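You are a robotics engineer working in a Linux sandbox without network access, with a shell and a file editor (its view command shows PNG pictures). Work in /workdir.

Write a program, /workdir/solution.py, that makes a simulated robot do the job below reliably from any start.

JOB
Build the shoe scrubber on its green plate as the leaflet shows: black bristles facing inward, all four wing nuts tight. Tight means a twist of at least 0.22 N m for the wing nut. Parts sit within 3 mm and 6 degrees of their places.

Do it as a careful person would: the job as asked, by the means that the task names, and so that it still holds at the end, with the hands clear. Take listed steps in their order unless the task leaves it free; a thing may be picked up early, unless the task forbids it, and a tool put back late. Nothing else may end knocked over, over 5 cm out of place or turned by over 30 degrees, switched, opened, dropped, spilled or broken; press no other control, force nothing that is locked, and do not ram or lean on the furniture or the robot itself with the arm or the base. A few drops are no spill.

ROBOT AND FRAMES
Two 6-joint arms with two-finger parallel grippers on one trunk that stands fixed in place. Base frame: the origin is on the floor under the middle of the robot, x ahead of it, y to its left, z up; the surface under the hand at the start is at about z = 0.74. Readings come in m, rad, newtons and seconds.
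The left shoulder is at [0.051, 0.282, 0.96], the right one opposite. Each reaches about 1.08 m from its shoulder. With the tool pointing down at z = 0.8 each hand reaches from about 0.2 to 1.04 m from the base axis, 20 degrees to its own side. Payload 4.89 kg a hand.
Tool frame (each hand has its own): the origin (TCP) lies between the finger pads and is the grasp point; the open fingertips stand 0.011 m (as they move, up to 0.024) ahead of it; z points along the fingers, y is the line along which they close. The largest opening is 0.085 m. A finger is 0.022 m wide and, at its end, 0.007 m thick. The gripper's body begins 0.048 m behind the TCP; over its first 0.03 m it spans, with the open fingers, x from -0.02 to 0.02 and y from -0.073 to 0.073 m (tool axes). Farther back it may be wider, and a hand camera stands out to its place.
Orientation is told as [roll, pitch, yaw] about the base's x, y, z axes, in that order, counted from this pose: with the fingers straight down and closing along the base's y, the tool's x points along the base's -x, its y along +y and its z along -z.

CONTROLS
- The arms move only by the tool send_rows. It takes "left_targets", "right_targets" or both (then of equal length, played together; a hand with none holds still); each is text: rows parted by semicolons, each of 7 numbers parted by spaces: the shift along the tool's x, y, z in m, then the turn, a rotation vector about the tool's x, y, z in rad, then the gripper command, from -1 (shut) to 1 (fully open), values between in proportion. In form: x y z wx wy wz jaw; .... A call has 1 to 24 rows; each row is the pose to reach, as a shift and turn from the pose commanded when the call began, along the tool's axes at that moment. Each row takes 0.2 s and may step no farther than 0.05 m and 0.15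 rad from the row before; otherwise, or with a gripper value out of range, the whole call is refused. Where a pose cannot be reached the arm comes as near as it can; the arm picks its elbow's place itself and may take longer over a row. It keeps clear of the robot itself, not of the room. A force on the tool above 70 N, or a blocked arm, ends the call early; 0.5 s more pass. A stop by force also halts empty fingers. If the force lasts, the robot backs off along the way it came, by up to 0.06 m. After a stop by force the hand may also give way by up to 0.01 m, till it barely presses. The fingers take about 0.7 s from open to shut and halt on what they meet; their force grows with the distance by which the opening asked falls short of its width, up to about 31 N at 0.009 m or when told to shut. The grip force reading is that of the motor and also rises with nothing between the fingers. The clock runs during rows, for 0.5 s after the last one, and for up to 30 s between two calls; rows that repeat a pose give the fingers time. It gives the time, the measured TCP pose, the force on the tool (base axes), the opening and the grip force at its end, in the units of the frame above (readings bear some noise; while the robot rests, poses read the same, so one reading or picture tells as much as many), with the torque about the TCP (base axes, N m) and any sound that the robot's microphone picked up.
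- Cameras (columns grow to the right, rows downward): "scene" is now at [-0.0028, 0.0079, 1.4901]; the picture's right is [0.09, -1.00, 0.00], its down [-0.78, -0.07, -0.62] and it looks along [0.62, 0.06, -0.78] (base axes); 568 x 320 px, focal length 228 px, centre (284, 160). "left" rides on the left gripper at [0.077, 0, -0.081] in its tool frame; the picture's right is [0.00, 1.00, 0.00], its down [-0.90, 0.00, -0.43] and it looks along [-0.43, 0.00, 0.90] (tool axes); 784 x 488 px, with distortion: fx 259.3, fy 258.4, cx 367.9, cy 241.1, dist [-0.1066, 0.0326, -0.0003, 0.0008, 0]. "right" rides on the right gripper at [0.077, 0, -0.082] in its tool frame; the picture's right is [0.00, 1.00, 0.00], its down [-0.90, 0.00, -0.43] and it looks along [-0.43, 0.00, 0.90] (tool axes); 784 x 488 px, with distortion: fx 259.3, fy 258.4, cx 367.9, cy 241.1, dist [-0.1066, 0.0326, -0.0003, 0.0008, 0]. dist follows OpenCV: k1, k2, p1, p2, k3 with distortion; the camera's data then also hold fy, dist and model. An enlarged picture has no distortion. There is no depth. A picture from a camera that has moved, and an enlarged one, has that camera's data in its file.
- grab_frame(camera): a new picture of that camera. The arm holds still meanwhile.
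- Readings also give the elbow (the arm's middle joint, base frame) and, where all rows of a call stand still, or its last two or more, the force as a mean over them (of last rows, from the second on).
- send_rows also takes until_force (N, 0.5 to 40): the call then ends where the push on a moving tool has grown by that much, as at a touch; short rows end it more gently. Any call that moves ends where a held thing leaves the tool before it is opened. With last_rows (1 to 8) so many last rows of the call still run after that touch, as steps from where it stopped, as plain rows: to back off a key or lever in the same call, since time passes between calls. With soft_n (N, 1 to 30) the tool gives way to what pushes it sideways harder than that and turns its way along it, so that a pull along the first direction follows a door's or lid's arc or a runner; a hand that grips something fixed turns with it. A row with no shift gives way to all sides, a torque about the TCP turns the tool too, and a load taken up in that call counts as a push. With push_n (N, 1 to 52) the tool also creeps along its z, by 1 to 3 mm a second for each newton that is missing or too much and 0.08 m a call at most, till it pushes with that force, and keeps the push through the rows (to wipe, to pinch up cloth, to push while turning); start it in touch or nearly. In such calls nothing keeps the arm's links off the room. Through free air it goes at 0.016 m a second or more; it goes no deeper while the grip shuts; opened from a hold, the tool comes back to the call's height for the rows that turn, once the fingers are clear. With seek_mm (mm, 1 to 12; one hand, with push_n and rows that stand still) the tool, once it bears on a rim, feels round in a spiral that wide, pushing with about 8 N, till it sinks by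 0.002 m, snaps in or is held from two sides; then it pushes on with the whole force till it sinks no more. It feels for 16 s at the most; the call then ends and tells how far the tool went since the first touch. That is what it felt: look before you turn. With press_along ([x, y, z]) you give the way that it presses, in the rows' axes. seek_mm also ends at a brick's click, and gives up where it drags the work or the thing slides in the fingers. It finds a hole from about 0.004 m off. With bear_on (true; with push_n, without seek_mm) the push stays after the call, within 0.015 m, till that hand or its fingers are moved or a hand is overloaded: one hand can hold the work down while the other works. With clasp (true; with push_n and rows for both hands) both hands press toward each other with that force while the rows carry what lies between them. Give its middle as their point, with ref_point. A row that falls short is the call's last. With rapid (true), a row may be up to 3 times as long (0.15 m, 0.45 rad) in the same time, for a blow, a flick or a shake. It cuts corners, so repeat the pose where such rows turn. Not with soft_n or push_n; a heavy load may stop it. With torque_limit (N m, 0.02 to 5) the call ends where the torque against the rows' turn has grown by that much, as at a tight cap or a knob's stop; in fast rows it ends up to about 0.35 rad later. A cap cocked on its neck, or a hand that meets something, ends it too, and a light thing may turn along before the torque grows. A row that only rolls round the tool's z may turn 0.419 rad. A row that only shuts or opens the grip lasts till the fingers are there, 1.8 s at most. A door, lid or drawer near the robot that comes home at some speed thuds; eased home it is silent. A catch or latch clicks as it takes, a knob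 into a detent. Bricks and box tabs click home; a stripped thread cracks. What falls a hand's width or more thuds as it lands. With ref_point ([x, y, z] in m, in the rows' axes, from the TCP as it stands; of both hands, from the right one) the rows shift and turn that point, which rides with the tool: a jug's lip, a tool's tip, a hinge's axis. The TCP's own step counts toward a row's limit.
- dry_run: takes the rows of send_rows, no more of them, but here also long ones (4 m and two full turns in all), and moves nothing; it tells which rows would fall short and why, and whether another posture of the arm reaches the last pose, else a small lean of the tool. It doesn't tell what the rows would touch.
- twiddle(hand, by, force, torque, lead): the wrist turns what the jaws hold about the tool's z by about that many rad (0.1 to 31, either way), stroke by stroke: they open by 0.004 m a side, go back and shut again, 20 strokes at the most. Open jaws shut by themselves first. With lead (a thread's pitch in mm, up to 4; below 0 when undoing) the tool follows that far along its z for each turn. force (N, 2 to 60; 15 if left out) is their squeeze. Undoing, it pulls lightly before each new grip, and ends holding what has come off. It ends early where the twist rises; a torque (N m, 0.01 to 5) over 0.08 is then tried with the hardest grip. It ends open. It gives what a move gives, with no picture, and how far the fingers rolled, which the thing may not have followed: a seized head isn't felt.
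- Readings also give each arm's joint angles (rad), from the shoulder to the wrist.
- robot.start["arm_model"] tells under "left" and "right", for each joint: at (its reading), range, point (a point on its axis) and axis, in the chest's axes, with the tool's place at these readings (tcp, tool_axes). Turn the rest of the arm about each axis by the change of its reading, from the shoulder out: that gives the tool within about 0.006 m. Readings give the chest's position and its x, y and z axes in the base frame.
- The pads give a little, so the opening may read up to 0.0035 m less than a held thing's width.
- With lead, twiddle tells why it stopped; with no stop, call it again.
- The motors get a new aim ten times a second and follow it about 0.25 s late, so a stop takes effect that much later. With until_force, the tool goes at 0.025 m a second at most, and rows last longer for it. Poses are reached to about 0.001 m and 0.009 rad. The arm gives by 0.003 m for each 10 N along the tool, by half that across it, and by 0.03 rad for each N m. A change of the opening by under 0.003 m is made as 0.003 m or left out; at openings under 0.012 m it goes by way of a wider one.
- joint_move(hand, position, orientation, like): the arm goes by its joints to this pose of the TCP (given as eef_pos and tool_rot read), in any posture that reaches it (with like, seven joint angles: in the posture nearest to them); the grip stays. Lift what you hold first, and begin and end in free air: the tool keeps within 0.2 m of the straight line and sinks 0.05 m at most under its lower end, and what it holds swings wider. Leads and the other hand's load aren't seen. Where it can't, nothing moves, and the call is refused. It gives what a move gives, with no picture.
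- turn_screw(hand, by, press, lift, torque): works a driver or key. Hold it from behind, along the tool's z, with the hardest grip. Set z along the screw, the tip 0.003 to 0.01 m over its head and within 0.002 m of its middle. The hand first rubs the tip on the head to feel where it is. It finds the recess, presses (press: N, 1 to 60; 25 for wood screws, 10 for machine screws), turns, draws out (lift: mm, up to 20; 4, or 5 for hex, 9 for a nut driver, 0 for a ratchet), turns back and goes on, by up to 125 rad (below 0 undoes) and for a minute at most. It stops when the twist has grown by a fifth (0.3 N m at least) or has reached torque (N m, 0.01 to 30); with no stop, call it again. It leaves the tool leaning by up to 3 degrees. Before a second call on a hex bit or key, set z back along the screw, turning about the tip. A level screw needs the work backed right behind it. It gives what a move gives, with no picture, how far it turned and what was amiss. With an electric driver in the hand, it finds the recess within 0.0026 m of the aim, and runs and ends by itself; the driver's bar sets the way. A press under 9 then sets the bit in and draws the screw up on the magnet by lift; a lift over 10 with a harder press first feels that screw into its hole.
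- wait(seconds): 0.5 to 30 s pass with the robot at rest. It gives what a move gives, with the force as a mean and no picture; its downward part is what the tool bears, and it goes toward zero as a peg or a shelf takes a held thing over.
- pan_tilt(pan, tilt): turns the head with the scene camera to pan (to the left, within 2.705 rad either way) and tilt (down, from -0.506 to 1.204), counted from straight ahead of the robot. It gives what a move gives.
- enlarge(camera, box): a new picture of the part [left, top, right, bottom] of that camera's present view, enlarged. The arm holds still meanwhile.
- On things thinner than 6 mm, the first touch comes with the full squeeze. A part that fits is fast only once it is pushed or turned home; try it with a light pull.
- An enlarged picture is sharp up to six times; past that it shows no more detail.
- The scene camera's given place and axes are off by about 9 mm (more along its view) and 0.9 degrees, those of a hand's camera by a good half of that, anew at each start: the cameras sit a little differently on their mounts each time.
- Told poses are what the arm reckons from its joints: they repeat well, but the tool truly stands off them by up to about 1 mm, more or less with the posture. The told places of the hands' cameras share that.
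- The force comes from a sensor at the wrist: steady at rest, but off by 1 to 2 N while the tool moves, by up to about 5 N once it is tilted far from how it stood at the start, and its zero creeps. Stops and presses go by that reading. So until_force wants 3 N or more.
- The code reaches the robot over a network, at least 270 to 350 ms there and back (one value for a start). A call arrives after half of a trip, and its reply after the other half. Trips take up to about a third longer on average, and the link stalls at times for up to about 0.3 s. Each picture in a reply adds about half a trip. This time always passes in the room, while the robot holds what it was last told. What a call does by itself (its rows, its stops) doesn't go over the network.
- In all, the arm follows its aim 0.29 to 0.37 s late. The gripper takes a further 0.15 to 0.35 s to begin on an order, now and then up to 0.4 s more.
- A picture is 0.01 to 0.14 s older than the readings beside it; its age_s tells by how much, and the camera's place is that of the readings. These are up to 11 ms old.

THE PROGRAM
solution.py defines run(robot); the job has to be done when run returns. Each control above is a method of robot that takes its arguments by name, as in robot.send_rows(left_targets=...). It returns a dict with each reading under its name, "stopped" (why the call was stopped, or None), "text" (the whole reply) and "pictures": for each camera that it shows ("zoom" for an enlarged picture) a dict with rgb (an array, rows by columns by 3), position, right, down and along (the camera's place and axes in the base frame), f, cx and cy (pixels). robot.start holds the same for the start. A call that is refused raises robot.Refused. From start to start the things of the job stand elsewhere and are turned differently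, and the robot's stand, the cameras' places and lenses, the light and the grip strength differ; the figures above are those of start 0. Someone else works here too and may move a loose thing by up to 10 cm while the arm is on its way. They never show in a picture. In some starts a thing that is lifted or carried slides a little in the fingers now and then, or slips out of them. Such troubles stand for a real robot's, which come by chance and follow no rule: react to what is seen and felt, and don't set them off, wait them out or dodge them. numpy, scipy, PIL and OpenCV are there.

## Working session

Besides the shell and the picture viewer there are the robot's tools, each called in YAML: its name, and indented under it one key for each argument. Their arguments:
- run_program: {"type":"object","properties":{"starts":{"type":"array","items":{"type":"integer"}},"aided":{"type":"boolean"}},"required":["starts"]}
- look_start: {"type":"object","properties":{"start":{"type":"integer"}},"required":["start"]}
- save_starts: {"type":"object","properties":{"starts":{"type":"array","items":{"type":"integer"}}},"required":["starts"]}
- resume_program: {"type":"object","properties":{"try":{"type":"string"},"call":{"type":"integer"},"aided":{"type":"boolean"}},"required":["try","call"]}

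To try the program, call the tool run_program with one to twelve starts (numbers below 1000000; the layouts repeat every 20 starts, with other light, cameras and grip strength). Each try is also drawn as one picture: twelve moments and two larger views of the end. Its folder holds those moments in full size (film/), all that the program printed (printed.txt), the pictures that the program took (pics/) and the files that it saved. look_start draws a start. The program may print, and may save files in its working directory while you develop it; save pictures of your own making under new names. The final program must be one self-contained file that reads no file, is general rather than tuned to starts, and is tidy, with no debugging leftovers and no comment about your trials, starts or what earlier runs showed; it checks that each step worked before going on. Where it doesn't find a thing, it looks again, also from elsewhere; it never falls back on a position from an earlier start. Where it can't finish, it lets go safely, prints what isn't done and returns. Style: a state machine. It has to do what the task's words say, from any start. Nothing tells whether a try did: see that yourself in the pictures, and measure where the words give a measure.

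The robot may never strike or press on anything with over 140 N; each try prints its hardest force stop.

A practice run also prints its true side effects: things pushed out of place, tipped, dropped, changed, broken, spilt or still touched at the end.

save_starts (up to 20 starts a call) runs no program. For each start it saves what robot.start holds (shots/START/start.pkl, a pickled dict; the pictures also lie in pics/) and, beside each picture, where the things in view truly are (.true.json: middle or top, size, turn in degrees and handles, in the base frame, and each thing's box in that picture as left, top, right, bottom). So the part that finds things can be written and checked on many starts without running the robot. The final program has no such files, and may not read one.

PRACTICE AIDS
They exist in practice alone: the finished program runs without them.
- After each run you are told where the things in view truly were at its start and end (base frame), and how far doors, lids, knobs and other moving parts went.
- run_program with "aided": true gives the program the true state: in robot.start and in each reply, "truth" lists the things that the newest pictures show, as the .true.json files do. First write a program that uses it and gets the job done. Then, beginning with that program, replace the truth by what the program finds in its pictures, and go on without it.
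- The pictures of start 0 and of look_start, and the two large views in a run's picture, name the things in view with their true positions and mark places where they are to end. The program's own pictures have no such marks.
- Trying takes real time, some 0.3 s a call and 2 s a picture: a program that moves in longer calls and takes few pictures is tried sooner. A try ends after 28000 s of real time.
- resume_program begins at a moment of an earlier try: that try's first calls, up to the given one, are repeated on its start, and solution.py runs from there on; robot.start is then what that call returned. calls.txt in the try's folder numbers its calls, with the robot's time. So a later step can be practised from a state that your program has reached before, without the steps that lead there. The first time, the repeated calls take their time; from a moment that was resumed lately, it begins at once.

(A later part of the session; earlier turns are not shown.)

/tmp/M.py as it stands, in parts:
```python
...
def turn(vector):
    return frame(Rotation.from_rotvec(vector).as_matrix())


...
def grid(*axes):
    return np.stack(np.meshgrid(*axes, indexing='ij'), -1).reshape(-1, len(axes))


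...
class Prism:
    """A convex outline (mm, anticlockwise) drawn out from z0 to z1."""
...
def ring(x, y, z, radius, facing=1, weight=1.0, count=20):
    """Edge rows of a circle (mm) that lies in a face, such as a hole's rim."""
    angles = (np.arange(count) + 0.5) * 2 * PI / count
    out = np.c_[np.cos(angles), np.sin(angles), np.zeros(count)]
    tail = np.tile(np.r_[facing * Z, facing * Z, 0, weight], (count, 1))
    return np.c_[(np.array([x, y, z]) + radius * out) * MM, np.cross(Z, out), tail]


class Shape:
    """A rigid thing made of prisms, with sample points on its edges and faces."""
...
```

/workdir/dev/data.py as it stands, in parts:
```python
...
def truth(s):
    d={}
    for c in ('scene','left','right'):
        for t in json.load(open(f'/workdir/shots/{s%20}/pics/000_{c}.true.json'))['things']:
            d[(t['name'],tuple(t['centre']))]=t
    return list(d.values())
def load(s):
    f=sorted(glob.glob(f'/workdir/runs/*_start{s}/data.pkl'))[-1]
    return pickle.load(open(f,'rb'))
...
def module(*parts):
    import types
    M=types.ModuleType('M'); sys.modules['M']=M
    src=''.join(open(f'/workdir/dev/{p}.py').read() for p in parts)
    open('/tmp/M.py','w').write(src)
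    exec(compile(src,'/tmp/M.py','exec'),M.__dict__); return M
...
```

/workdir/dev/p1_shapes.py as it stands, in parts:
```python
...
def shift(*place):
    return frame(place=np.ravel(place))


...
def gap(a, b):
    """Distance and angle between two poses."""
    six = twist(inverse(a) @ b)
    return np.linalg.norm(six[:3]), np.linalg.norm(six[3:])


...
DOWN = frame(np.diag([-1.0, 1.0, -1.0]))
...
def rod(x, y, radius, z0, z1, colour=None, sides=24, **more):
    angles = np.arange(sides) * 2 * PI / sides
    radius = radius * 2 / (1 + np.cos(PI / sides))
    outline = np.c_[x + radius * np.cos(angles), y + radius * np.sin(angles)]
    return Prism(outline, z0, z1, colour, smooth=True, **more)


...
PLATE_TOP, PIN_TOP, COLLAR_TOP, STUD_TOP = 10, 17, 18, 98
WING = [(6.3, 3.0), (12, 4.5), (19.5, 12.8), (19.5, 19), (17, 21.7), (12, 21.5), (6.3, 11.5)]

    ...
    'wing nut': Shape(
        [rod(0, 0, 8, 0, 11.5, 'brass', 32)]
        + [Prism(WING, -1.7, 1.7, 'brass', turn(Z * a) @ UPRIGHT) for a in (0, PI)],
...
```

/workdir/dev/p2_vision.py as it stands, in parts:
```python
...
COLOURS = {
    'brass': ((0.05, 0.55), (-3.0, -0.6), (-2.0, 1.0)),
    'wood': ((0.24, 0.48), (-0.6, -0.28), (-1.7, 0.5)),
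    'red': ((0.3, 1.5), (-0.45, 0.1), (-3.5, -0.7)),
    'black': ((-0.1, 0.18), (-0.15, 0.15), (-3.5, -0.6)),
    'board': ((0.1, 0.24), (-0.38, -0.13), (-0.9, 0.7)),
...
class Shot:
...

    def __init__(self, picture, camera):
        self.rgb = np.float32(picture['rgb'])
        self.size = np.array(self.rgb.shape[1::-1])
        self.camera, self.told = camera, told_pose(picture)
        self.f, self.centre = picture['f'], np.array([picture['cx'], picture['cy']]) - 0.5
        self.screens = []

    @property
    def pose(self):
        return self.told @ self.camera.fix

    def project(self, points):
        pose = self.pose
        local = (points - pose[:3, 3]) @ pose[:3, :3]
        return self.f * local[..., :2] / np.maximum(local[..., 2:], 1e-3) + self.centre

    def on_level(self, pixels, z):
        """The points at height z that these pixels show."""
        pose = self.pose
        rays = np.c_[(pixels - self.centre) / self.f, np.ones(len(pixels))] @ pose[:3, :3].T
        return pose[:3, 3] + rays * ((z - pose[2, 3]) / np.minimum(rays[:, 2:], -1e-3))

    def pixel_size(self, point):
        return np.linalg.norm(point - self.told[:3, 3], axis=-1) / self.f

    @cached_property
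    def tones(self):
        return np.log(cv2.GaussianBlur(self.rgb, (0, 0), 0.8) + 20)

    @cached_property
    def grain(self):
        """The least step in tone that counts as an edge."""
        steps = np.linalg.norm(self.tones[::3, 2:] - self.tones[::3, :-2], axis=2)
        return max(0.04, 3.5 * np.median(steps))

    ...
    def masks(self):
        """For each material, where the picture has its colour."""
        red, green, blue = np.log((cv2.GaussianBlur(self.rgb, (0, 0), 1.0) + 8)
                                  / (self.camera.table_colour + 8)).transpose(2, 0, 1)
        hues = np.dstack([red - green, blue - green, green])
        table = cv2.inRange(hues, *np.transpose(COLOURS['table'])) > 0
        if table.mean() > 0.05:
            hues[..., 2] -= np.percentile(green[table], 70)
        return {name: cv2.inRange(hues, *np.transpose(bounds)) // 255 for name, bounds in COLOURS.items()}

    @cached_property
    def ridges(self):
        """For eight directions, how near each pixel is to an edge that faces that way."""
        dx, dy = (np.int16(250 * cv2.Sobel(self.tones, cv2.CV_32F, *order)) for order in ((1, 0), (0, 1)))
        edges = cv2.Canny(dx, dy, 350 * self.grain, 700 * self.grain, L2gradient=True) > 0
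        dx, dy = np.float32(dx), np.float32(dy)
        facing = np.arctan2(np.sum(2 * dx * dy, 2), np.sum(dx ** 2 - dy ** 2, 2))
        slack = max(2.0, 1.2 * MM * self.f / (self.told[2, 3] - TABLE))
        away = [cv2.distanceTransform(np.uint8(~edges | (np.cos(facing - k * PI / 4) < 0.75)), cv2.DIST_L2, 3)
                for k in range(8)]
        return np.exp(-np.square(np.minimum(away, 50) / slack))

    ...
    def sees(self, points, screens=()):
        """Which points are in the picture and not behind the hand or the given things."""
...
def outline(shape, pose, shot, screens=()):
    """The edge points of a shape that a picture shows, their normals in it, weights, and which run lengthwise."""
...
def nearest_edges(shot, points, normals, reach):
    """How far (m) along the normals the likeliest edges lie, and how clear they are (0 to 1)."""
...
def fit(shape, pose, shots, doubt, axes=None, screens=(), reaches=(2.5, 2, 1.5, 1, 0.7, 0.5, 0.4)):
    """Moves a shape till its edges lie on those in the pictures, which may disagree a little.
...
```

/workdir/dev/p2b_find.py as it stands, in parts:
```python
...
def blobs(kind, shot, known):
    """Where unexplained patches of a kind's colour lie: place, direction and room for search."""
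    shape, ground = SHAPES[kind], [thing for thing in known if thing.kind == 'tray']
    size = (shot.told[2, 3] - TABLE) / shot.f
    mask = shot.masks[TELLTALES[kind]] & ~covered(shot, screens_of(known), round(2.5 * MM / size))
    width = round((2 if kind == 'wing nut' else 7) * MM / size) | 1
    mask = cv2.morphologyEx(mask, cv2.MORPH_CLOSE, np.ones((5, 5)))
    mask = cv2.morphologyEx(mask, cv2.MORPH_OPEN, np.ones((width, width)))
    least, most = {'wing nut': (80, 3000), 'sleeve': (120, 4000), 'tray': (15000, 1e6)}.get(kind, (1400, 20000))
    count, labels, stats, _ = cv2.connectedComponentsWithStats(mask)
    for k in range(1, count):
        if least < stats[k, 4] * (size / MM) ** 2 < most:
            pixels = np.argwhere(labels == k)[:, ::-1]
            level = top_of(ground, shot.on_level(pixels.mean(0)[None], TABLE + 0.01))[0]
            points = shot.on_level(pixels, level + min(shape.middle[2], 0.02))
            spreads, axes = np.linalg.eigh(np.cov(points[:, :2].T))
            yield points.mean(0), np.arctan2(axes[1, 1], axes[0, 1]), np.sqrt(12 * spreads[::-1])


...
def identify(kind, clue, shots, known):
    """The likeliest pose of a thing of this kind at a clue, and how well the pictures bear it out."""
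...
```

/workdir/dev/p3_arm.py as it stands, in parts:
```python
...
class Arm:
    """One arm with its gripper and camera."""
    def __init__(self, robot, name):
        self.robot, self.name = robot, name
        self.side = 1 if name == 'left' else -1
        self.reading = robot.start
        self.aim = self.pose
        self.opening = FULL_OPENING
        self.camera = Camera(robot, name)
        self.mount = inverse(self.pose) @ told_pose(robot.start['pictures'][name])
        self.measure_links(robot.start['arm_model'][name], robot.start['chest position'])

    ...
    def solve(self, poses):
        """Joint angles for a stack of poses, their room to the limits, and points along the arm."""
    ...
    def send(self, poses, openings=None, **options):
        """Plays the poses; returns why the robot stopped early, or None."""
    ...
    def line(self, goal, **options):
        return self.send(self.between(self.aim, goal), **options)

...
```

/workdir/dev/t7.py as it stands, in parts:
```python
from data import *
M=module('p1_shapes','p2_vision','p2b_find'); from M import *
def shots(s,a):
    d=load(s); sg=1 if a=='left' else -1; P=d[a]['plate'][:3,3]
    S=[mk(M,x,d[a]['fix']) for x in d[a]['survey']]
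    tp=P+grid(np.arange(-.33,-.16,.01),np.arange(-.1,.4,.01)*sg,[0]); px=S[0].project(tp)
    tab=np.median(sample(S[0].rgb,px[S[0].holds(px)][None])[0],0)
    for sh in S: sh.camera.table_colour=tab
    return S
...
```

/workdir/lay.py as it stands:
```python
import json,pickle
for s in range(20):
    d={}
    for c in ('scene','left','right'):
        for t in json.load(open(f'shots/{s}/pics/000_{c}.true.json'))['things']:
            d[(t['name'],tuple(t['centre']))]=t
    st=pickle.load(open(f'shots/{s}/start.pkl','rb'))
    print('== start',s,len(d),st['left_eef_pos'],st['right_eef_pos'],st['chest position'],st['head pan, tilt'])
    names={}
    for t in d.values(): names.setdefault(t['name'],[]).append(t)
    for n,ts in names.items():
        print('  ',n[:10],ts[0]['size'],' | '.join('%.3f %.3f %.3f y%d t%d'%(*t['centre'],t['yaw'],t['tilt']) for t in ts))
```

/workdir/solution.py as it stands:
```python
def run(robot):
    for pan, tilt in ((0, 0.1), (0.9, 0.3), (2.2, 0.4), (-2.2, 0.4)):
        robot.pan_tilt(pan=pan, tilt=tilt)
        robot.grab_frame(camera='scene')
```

View /workdir/pics/a.png

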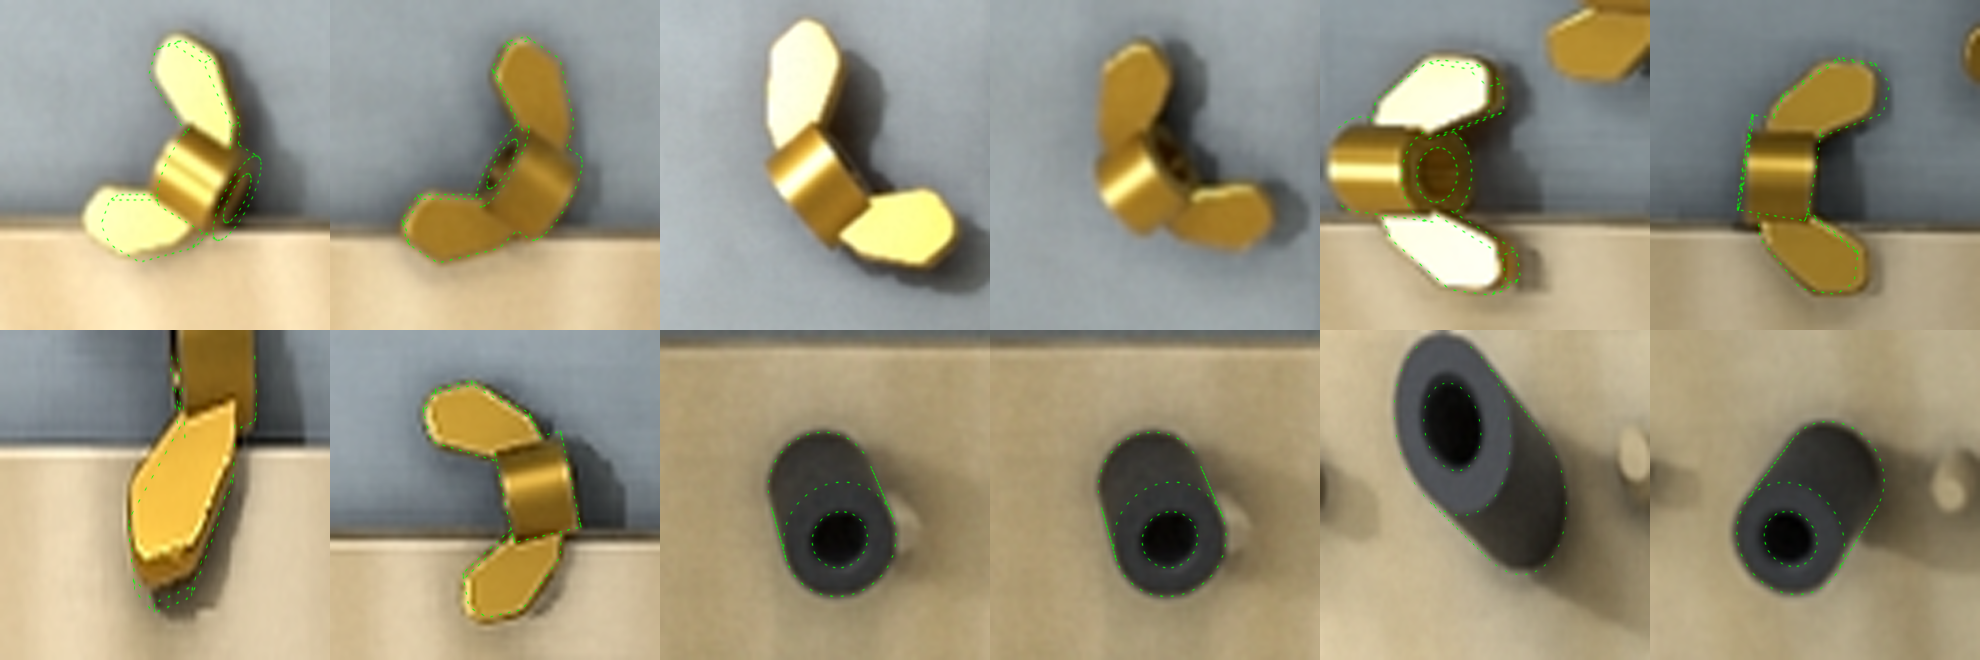

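```bash
cd /workdir/dev && python3 - <<'EOF'
s=open('p2_vision.py').read()
s=s.replace("'black': ((-0.1, 0.18), (-0.15, 0.15), (-3.5, -0.6)),","'black': ((-0.11, 0.2), (-0.24, 0.15), (-3.5, -0.6)),")
s=s.replace('''        return {name: cv2.inRange(hues, *np.transpose(bounds)) // 255 for name, bounds in COLOURS.items()}
''','''        masks = {name: cv2.inRange(hues, *np.transpose(bounds)) // 255 for name, bounds in COLOURS.items()}
        near_brass = cv2.distanceTransform(1 - masks['brass'], cv2.DIST_L2, 3) < 0.01 / self.table_pixel
        masks['brass'] |= near_brass & ((self.rgb[..., :2].min(2) > 238) | (hues[..., 1] < -0.5))
        return masks
''')
s=s.replace('''    @cached_property
    def tones(self):''','''    @property
    def table_pixel(self):
        return (self.told[2, 3] - TABLE) / self.f

    @cached_property
    def tones(self):''')
s=s.replace("slack = max(2.0, 1.2 * MM * self.f / (self.told[2, 3] - TABLE))","slack = max(2.0, 1.2 * MM / self.table_pixel)")
open('p2_vision.py','w').write(s)
s=open('p2b_find.py').read()
s=s.replace("size = (shot.told[2, 3] - TABLE) / shot.f","size = shot.table_pixel")
open('p2b_find.py','w').write(s)
EOF
cat > t8.py <<'EOF'
from t7 import *
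def nut(a=6.3,b=3.0,c=12,d=4.5,e=19.5,f=12.8,g=19.5,h=19,i=17,j=21.7,k=12,l=21.5,m=6.3,n=11.5,T=1.7,R=8,H=11.5,r=4.6):
    W=[(a,b),(c,d),(e,f),(g,h),(i,j),(k,l),(m,n)]
    W=cv2.convexHull(np.float32(W))[:,0]
    return Shape([rod(0,0,R,0,H,'brass',32)]+[Prism(W,-T,T,'brass',turn(Z*x)@UPRIGHT) for x in(0,PI)],[ring(0,0,z,r,f_,.5) for z,f_ in((H,1),(0,-1))],step=.0015)
I=[]
for s in (0,2,4,5,6,7,9,12):
    S=shots(s,'right')
    for t in truth(s):
        if 'nut' in t['name']:
            p,q=identify('wing nut',(np.array(t['centre']),0,(.03,.02)),S,[])
            if q>.6 and t['centre'][2]<.75:
                c=np.array(t['centre']); I.append((p,[x for x in S if x.sees(c+grid([-.02,.02],[-.02,.02],[0])).all()]))
                print('%.0f/%.0f/%d'%(np.degrees(np.arcsin(p[2,0])),np.degrees(np.arccos(p[2,2])),t['tilt']),end=' ')
print()
import inspect
par={n:v.default for n,v in inspect.signature(nut).parameters.items()}
I=I[::2]
def ev(par):
    sh=nut(**par); tot=0;n=0
    for p,S in I:
      for s in S:
        q=fit(sh,p,[s],[.002]*3+[.05]*3,reaches=(1,.6,.5))[0]
        pt,nn,w,_=outline(sh,q,s)
        if len(pt)<5: continue
        e,c=nearest_edges(s,pt,nn,.0006); tot+=np.sum(w*c*np.exp(-(e/.0006)**2))/w.sum(); n+=1
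    return tot/n
best=ev(par); print(best)
for st in (1,.5,.5,.25):
    for n in par:
        for sg in(1,-1):
            while True:
                p2=dict(par); p2[n]+=sg*st; v=ev(p2)
                if v>best+.001: best,par=v,p2
                else: break
print(round(best,3),par)
EOF
time python3 t8.py
```

```text
1/88/86 1/89/90 3/91/90 2/89/90 3/89/90 0/120/90 1/91/90 2/92/90 1/90/90 -2/92/90 -2/92/90 1/90/90 -2/93/90 1/91/90 -0/88/90 -1/88/90 2/87/90 3/89/90 -2/90/90 -1/92/90 -2/128/129 3/92/90 1/87/90 -0/120/120 -2/92/90 -1/87/90 
0.5538631458147705
0.627 {'a': 6.3, 'b': 3.0, 'c': 11.5, 'd': 4.5, 'e': 19.0, 'f': 12.3, 'g': 19.0, 'h': 18.5, 'i': 17, 'j': 21.2, 'k': 11.5, 'l': 20.5, 'm': 6.3, 'n': 11.5, 'T': 1.7, 'R': 7.5, 'H': 11.5, 'r': 6.1}
real	0m32.635s
user	0m32.586s
sys	0m0.256s
```

```bash
cd /workdir/dev && python3 - <<'EOF'
s=open('p1_shapes.py').read()
s=s.replace("WING = [(6.3, 3.0), (12, 4.5), (19.5, 12.8), (19.5, 19), (17, 21.7), (12, 21.5), (6.3, 11.5)]","WING = [(6.3, 3.0), (11.5, 4.5), (19.2, 12.3), (19.2, 18.5), (17, 21.4), (11.5, 20.7), (6.3, 11.5)]")
s=s.replace("[rod(0, 0, 8, 0, 11.5, 'brass', 32)]","[rod(0, 0, 7.7, 0, 11.5, 'brass', 32)]")
open('p1_shapes.py','w').write(s)
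from data import *
M=module('p1_shapes','p2_vision','p2b_find','p3_arm'); from M import *
class R: start=pickle.load(open('/workdir/shots/5/start.pkl','rb'))
np.set_printoptions(precision=3,suppress=True,linewidth=160)
for n in('left','right'):
    a=Arm(R,n); print(a.limits.tolist(),a.upper,a.fore,a.knuckle,a.offset,a.tool,a.base)
    print(np.array(R.start['arm_model'][n]['point']))
    for p in ((.3,.4,1.08),(.25,.41,1.12),(.22,.41,1.15)):
        j,r,l=a.solve((shift(p[0],p[1]*a.side,p[2])@DOWN)[None]); print(p,j[0],r,l[0][[1,2,4]].tolist().__repr__()[:0],l[0][2],l[0][4])
EOF
```

```text
[[-2.96706, 2.96706], [-1.65806, 1.95477], [0.03491, 2.86234], [-1.15192, 4.76475], [-2.96706, 2.96706], [-3.05433, 3.05433]] 0.42505348992363584 0.3920054448219861 0.10001034082795773 -0.13395984 0.24201020033794918 [0.06 0.42 0.96]
[[0.06  0.42  0.   ]
 [0.035 0.284 0.   ]
 [0.035 0.284 0.   ]
 [0.153 0.395 0.414]
 [0.532 0.324 0.341]
 [0.508 0.199 0.341]
 [0.607 0.181 0.241]]
(0.3, 0.4, 1.08) [-0.508 -0.746  2.19   1.444  1.571 -0.508] [0.673]  [0.147 0.468 1.322] [-0.022  0.374  1.297]
(0.25, 0.41, 1.12) [-0.729 -0.897  2.112  1.215  1.571 -0.729] [0.751]  [0.086 0.443 1.362] [-0.051  0.321  1.294]
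(0.22, 0.41, 1.15) [-0.927 -0.977  2.03   1.053  1.571 -0.927] [0.681]  [0.053 0.41  1.392] [-0.049  0.274  1.295]
[[-2.96706, 2.96706], [-1.65806, 1.95477], [0.03491, 2.86234], [-1.15192, 4.76475], [-2.96706, 2.96706], [-3.05433, 3.05433]] 0.4250286239772366 0.39199888024382784 0.09992662554819774 0.13399555999999999 0.24206047837734146 [ 0.06 -0.42  0.96]
[[ 0.06  -0.42   0.   ]
 [ 0.079 -0.283  0.   ]
 [ 0.079 -0.283  0.   ]
 [ 0.185 -0.43   0.406]
 [ 0.564 -0.484  0.32 ]
 [ 0.581 -0.358  0.32 ]
 [ 0.68  -0.372  0.22 ]]
(0.3, 0.4, 1.08) [-0.505 -0.746  2.189  1.444  1.571 -0.505] [0.673]  [ 0.148 -0.469  1.322] [-0.022 -0.375  1.297]
(0.25, 0.41, 1.12) [-0.726 -0.896  2.111  1.215  1.571 -0.726] [0.751]  [ 0.086 -0.444  1.362] [-0.051 -0.322  1.294]
(0.22, 0.41, 1.15) [-0.923 -0.977  2.03   1.053  1.571 -0.923] [0.682]  [ 0.053 -0.411  1.392] [-0.05  -0.275  1.295]
```

```bash
cd /workdir && python3 - <<'EOF'
import json,numpy as np
j=json.load(open('runs/010_start6/pics/006_scene.json')); print({k:v for k,v in j.items() if k in('position','f','cx','cy')})
R=np.array([j['right'],j['down'],j['along']])
for u,v in ((130/1.2,(622-384)/1.2),(245/1.2,(716-384)/1.2),(170/1.2,(652-384)/1.2)):
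    r=np.array([(u-j['cx'])/j['f'],(v-j['cy'])/j['f'],1])@R; p=np.array(j['position']); print((p-r*p[2]/r[2]).round(3))
EOF
cat > dev/x_wall.py <<'EOF'
def run(robot):
    a = Arm(robot, 'left')
    for start in (shift(0.80, 0.33, 0.93) @ DOWN, shift(0.50, 0.33, 0.95) @ DOWN):
        a.line(start)
        for k in range(40):
            r = a.send([shift(0, 0.002, 0) @ a.aim, shift(0, 0.004, 0) @ a.aim])
            j, _, l = a.solve(a.pose[None])
            lag = gap(a.aim, a.pose)[0]
            if r or lag > 0.002:
                print(r, a.pose[:3, 3], 'second', l[0][2].round(3), j[0].round(2), round(lag, 4)); break
        a.line(start)
    a.line(shift(0.55, 0.25, 1.0) @ DOWN)
    robot.pan_tilt(pan=0.5, tilt=0.5)
    robot.grab_frame(camera='scene')
    robot.grab_frame(camera='left')
EOF
cat dev/p1_shapes.py dev/p2_vision.py dev/p3_arm.py dev/x_wall.py > solution.py; python3 lay.py | grep -E "scraper|== start" | awk '/== start/{printf "\n%s: ",$3} /scraper/{sub(/.*\]/,""); printf "%s",$0}'
```

```text
{'position': [-0.1511, 0.0894, 1.5353], 'f': 202.1, 'cx': 284.0, 'cy': 160.0}
[-3.414  0.558  0.   ]
[-1.364  0.638  0.   ]
[-2.501  0.611  0.   ]

0:  0.708 0.513 0.765 y21 t10 | 0.670 -0.270 0.766 y0 t0
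1:  0.665 0.390 0.766 y5 t0 | 0.759 -0.431 0.746 y-179 t105
2:  0.831 0.442 0.766 y179 t0 | 0.797 -0.338 0.766 y-158 t0
3:  0.717 0.404 0.766 y-1 t0 | 0.765 -0.384 0.746 y179 t105
4:  0.817 0.465 0.766 y-177 t0 | 0.821 -0.303 0.765 y-53 t5
5:  0.847 0.357 0.766 y-160 t0 | 0.770 -0.420 0.766 y0 t0
6:  0.620 0.380 0.766 y0 t0 | 0.620 -0.370 0.766 y0 t0
7:  0.863 0.428 0.766 y174 t0 | 0.844 -0.330 0.766 y-155 t0
8:  0.720 0.380 0.766 y0 t0 | 0.711 -0.389 0.766 y33 t0
9:  0.770 0.430 0.766 y0 t0 | 0.869 -0.339 0.766 y34 t0
10:  0.752 0.458 0.766 y158 t10 | 0.720 -0.320 0.766 y0 t0
11:  0.844 0.392 0.766 y-162 t0 | 0.800 -0.357 0.766 y161 t0
12:  0.607 0.493 0.746 y-178 t105 | 0.766 -0.317 0.766 y163 t0
13:  0.816 0.544 0.766 y-9 t0 | 0.645 -0.210 0.766 y170 t0
14:  0.562 0.386 0.766 y-1 t0 | 0.648 -0.385 0.766 y-16 t0
15:  0.598 0.417 0.765 y-155 t9 | 0.720 -0.370 0.766 y0 t0
16:  0.676 0.446 0.766 y8 t0 | 0.620 -0.320 0.766 y0 t0
17:  0.668 0.549 0.766 y-175 t0 | 0.753 -0.243 0.766 y38 t0
18:  0.620 0.330 0.766 y0 t0 | 0.620 -0.420 0.766 y0 t0
19:  0.561 0.541 0.746 y-177 t105 | 0.804 -0.265 0.766 y170 t0
```

run_program:
  starts: [5]

```text
start 5: the program ran to its end; ended at 68 s after 49 calls; force stops 0; side effects: none; picture: runs/011_start5/film.png
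truly, at the start (base frame, m): green scrubber plate middle [0.735, -0.046, 0.789], turned -91.0 degrees; red bottom brush middle [0.778, 0.133, 0.769], turned -86.0 degrees; red bottom brush middle [0.774, 0.197, 0.769], turned -86.0 degrees; red bottom brush middle [0.769, 0.261, 0.769], turned -86.0 degrees; scraper bar middle [0.847, 0.357, 0.766], turned -160.0 degrees; black side brush middle [0.772, -0.245, 0.764], turned -102.0 degrees; scraper bar middle [0.77, -0.42, 0.766], turned 0.0 degrees; black side brush middle [0.872, -0.366, 0.764], turned 91.0 degrees; spacer sleeve middle [0.582, 0.196, 0.749], turned 93.0 degrees; spacer sleeve middle [0.664, 0.296, 0.764], turned -175.0 degrees; spacer sleeve middle [0.582, 0.176, 0.749], turned 98.0 degrees; spacer sleeve middle [0.636, 0.128, 0.764], turned -86.0 degrees; wing nut middle [0.57, -0.284, 0.748], turned -92.0 degrees; wing nut middle [0.553, -0.456, 0.748], turned 46.0 degrees; wing nut middle [0.534, -0.228, 0.748], turned -81.0 degrees; wing nut middle [0.612, -0.46, 0.748], turned -176.0 degrees
truly, at the end (base frame, m): green scrubber plate middle [0.735, -0.046, 0.789], turned -91.0 degrees; red bottom brush middle [0.778, 0.133, 0.769], turned -86.0 degrees; red bottom brush middle [0.774, 0.197, 0.769], turned -86.0 degrees; red bottom brush middle [0.769, 0.261, 0.769], turned -86.0 degrees; scraper bar middle [0.847, 0.357, 0.766], turned -160.0 degrees; black side brush middle [0.772, -0.245, 0.764], turned -102.0 degrees; scraper bar middle [0.77, -0.42, 0.766], turned 0.0 degrees; black side brush middle [0.872, -0.366, 0.764], turned 91.0 degrees; spacer sleeve middle [0.582, 0.196, 0.749], turned 93.0 degrees; spacer sleeve middle [0.664, 0.296, 0.764], turned -175.0 degrees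; spacer sleeve middle [0.582, 0.176, 0.749], turned 98.0 degrees; spacer sleeve middle [0.636, 0.128, 0.764], turned -86.0 degrees; wing nut middle [0.57, -0.284, 0.748], turned -92.0 degrees; wing nut middle [0.553, -0.456, 0.748], turned 46.0 degrees; wing nut middle [0.534, -0.228, 0.748], turned -81.0 degrees; wing nut middle [0.612, -0.46, 0.748], turned -176.0 degrees
None [0.8004 0.3985 0.9301] second [0.682 0.516 1.172] [-0.15  0.65  1.25  1.9   1.57 -0.16] 0.0035
None [0.501  0.4188 0.9497] second [0.366 0.516 1.192] [-0.31 -0.05  2.13  2.08  1.57 -0.31] 0.0034
```

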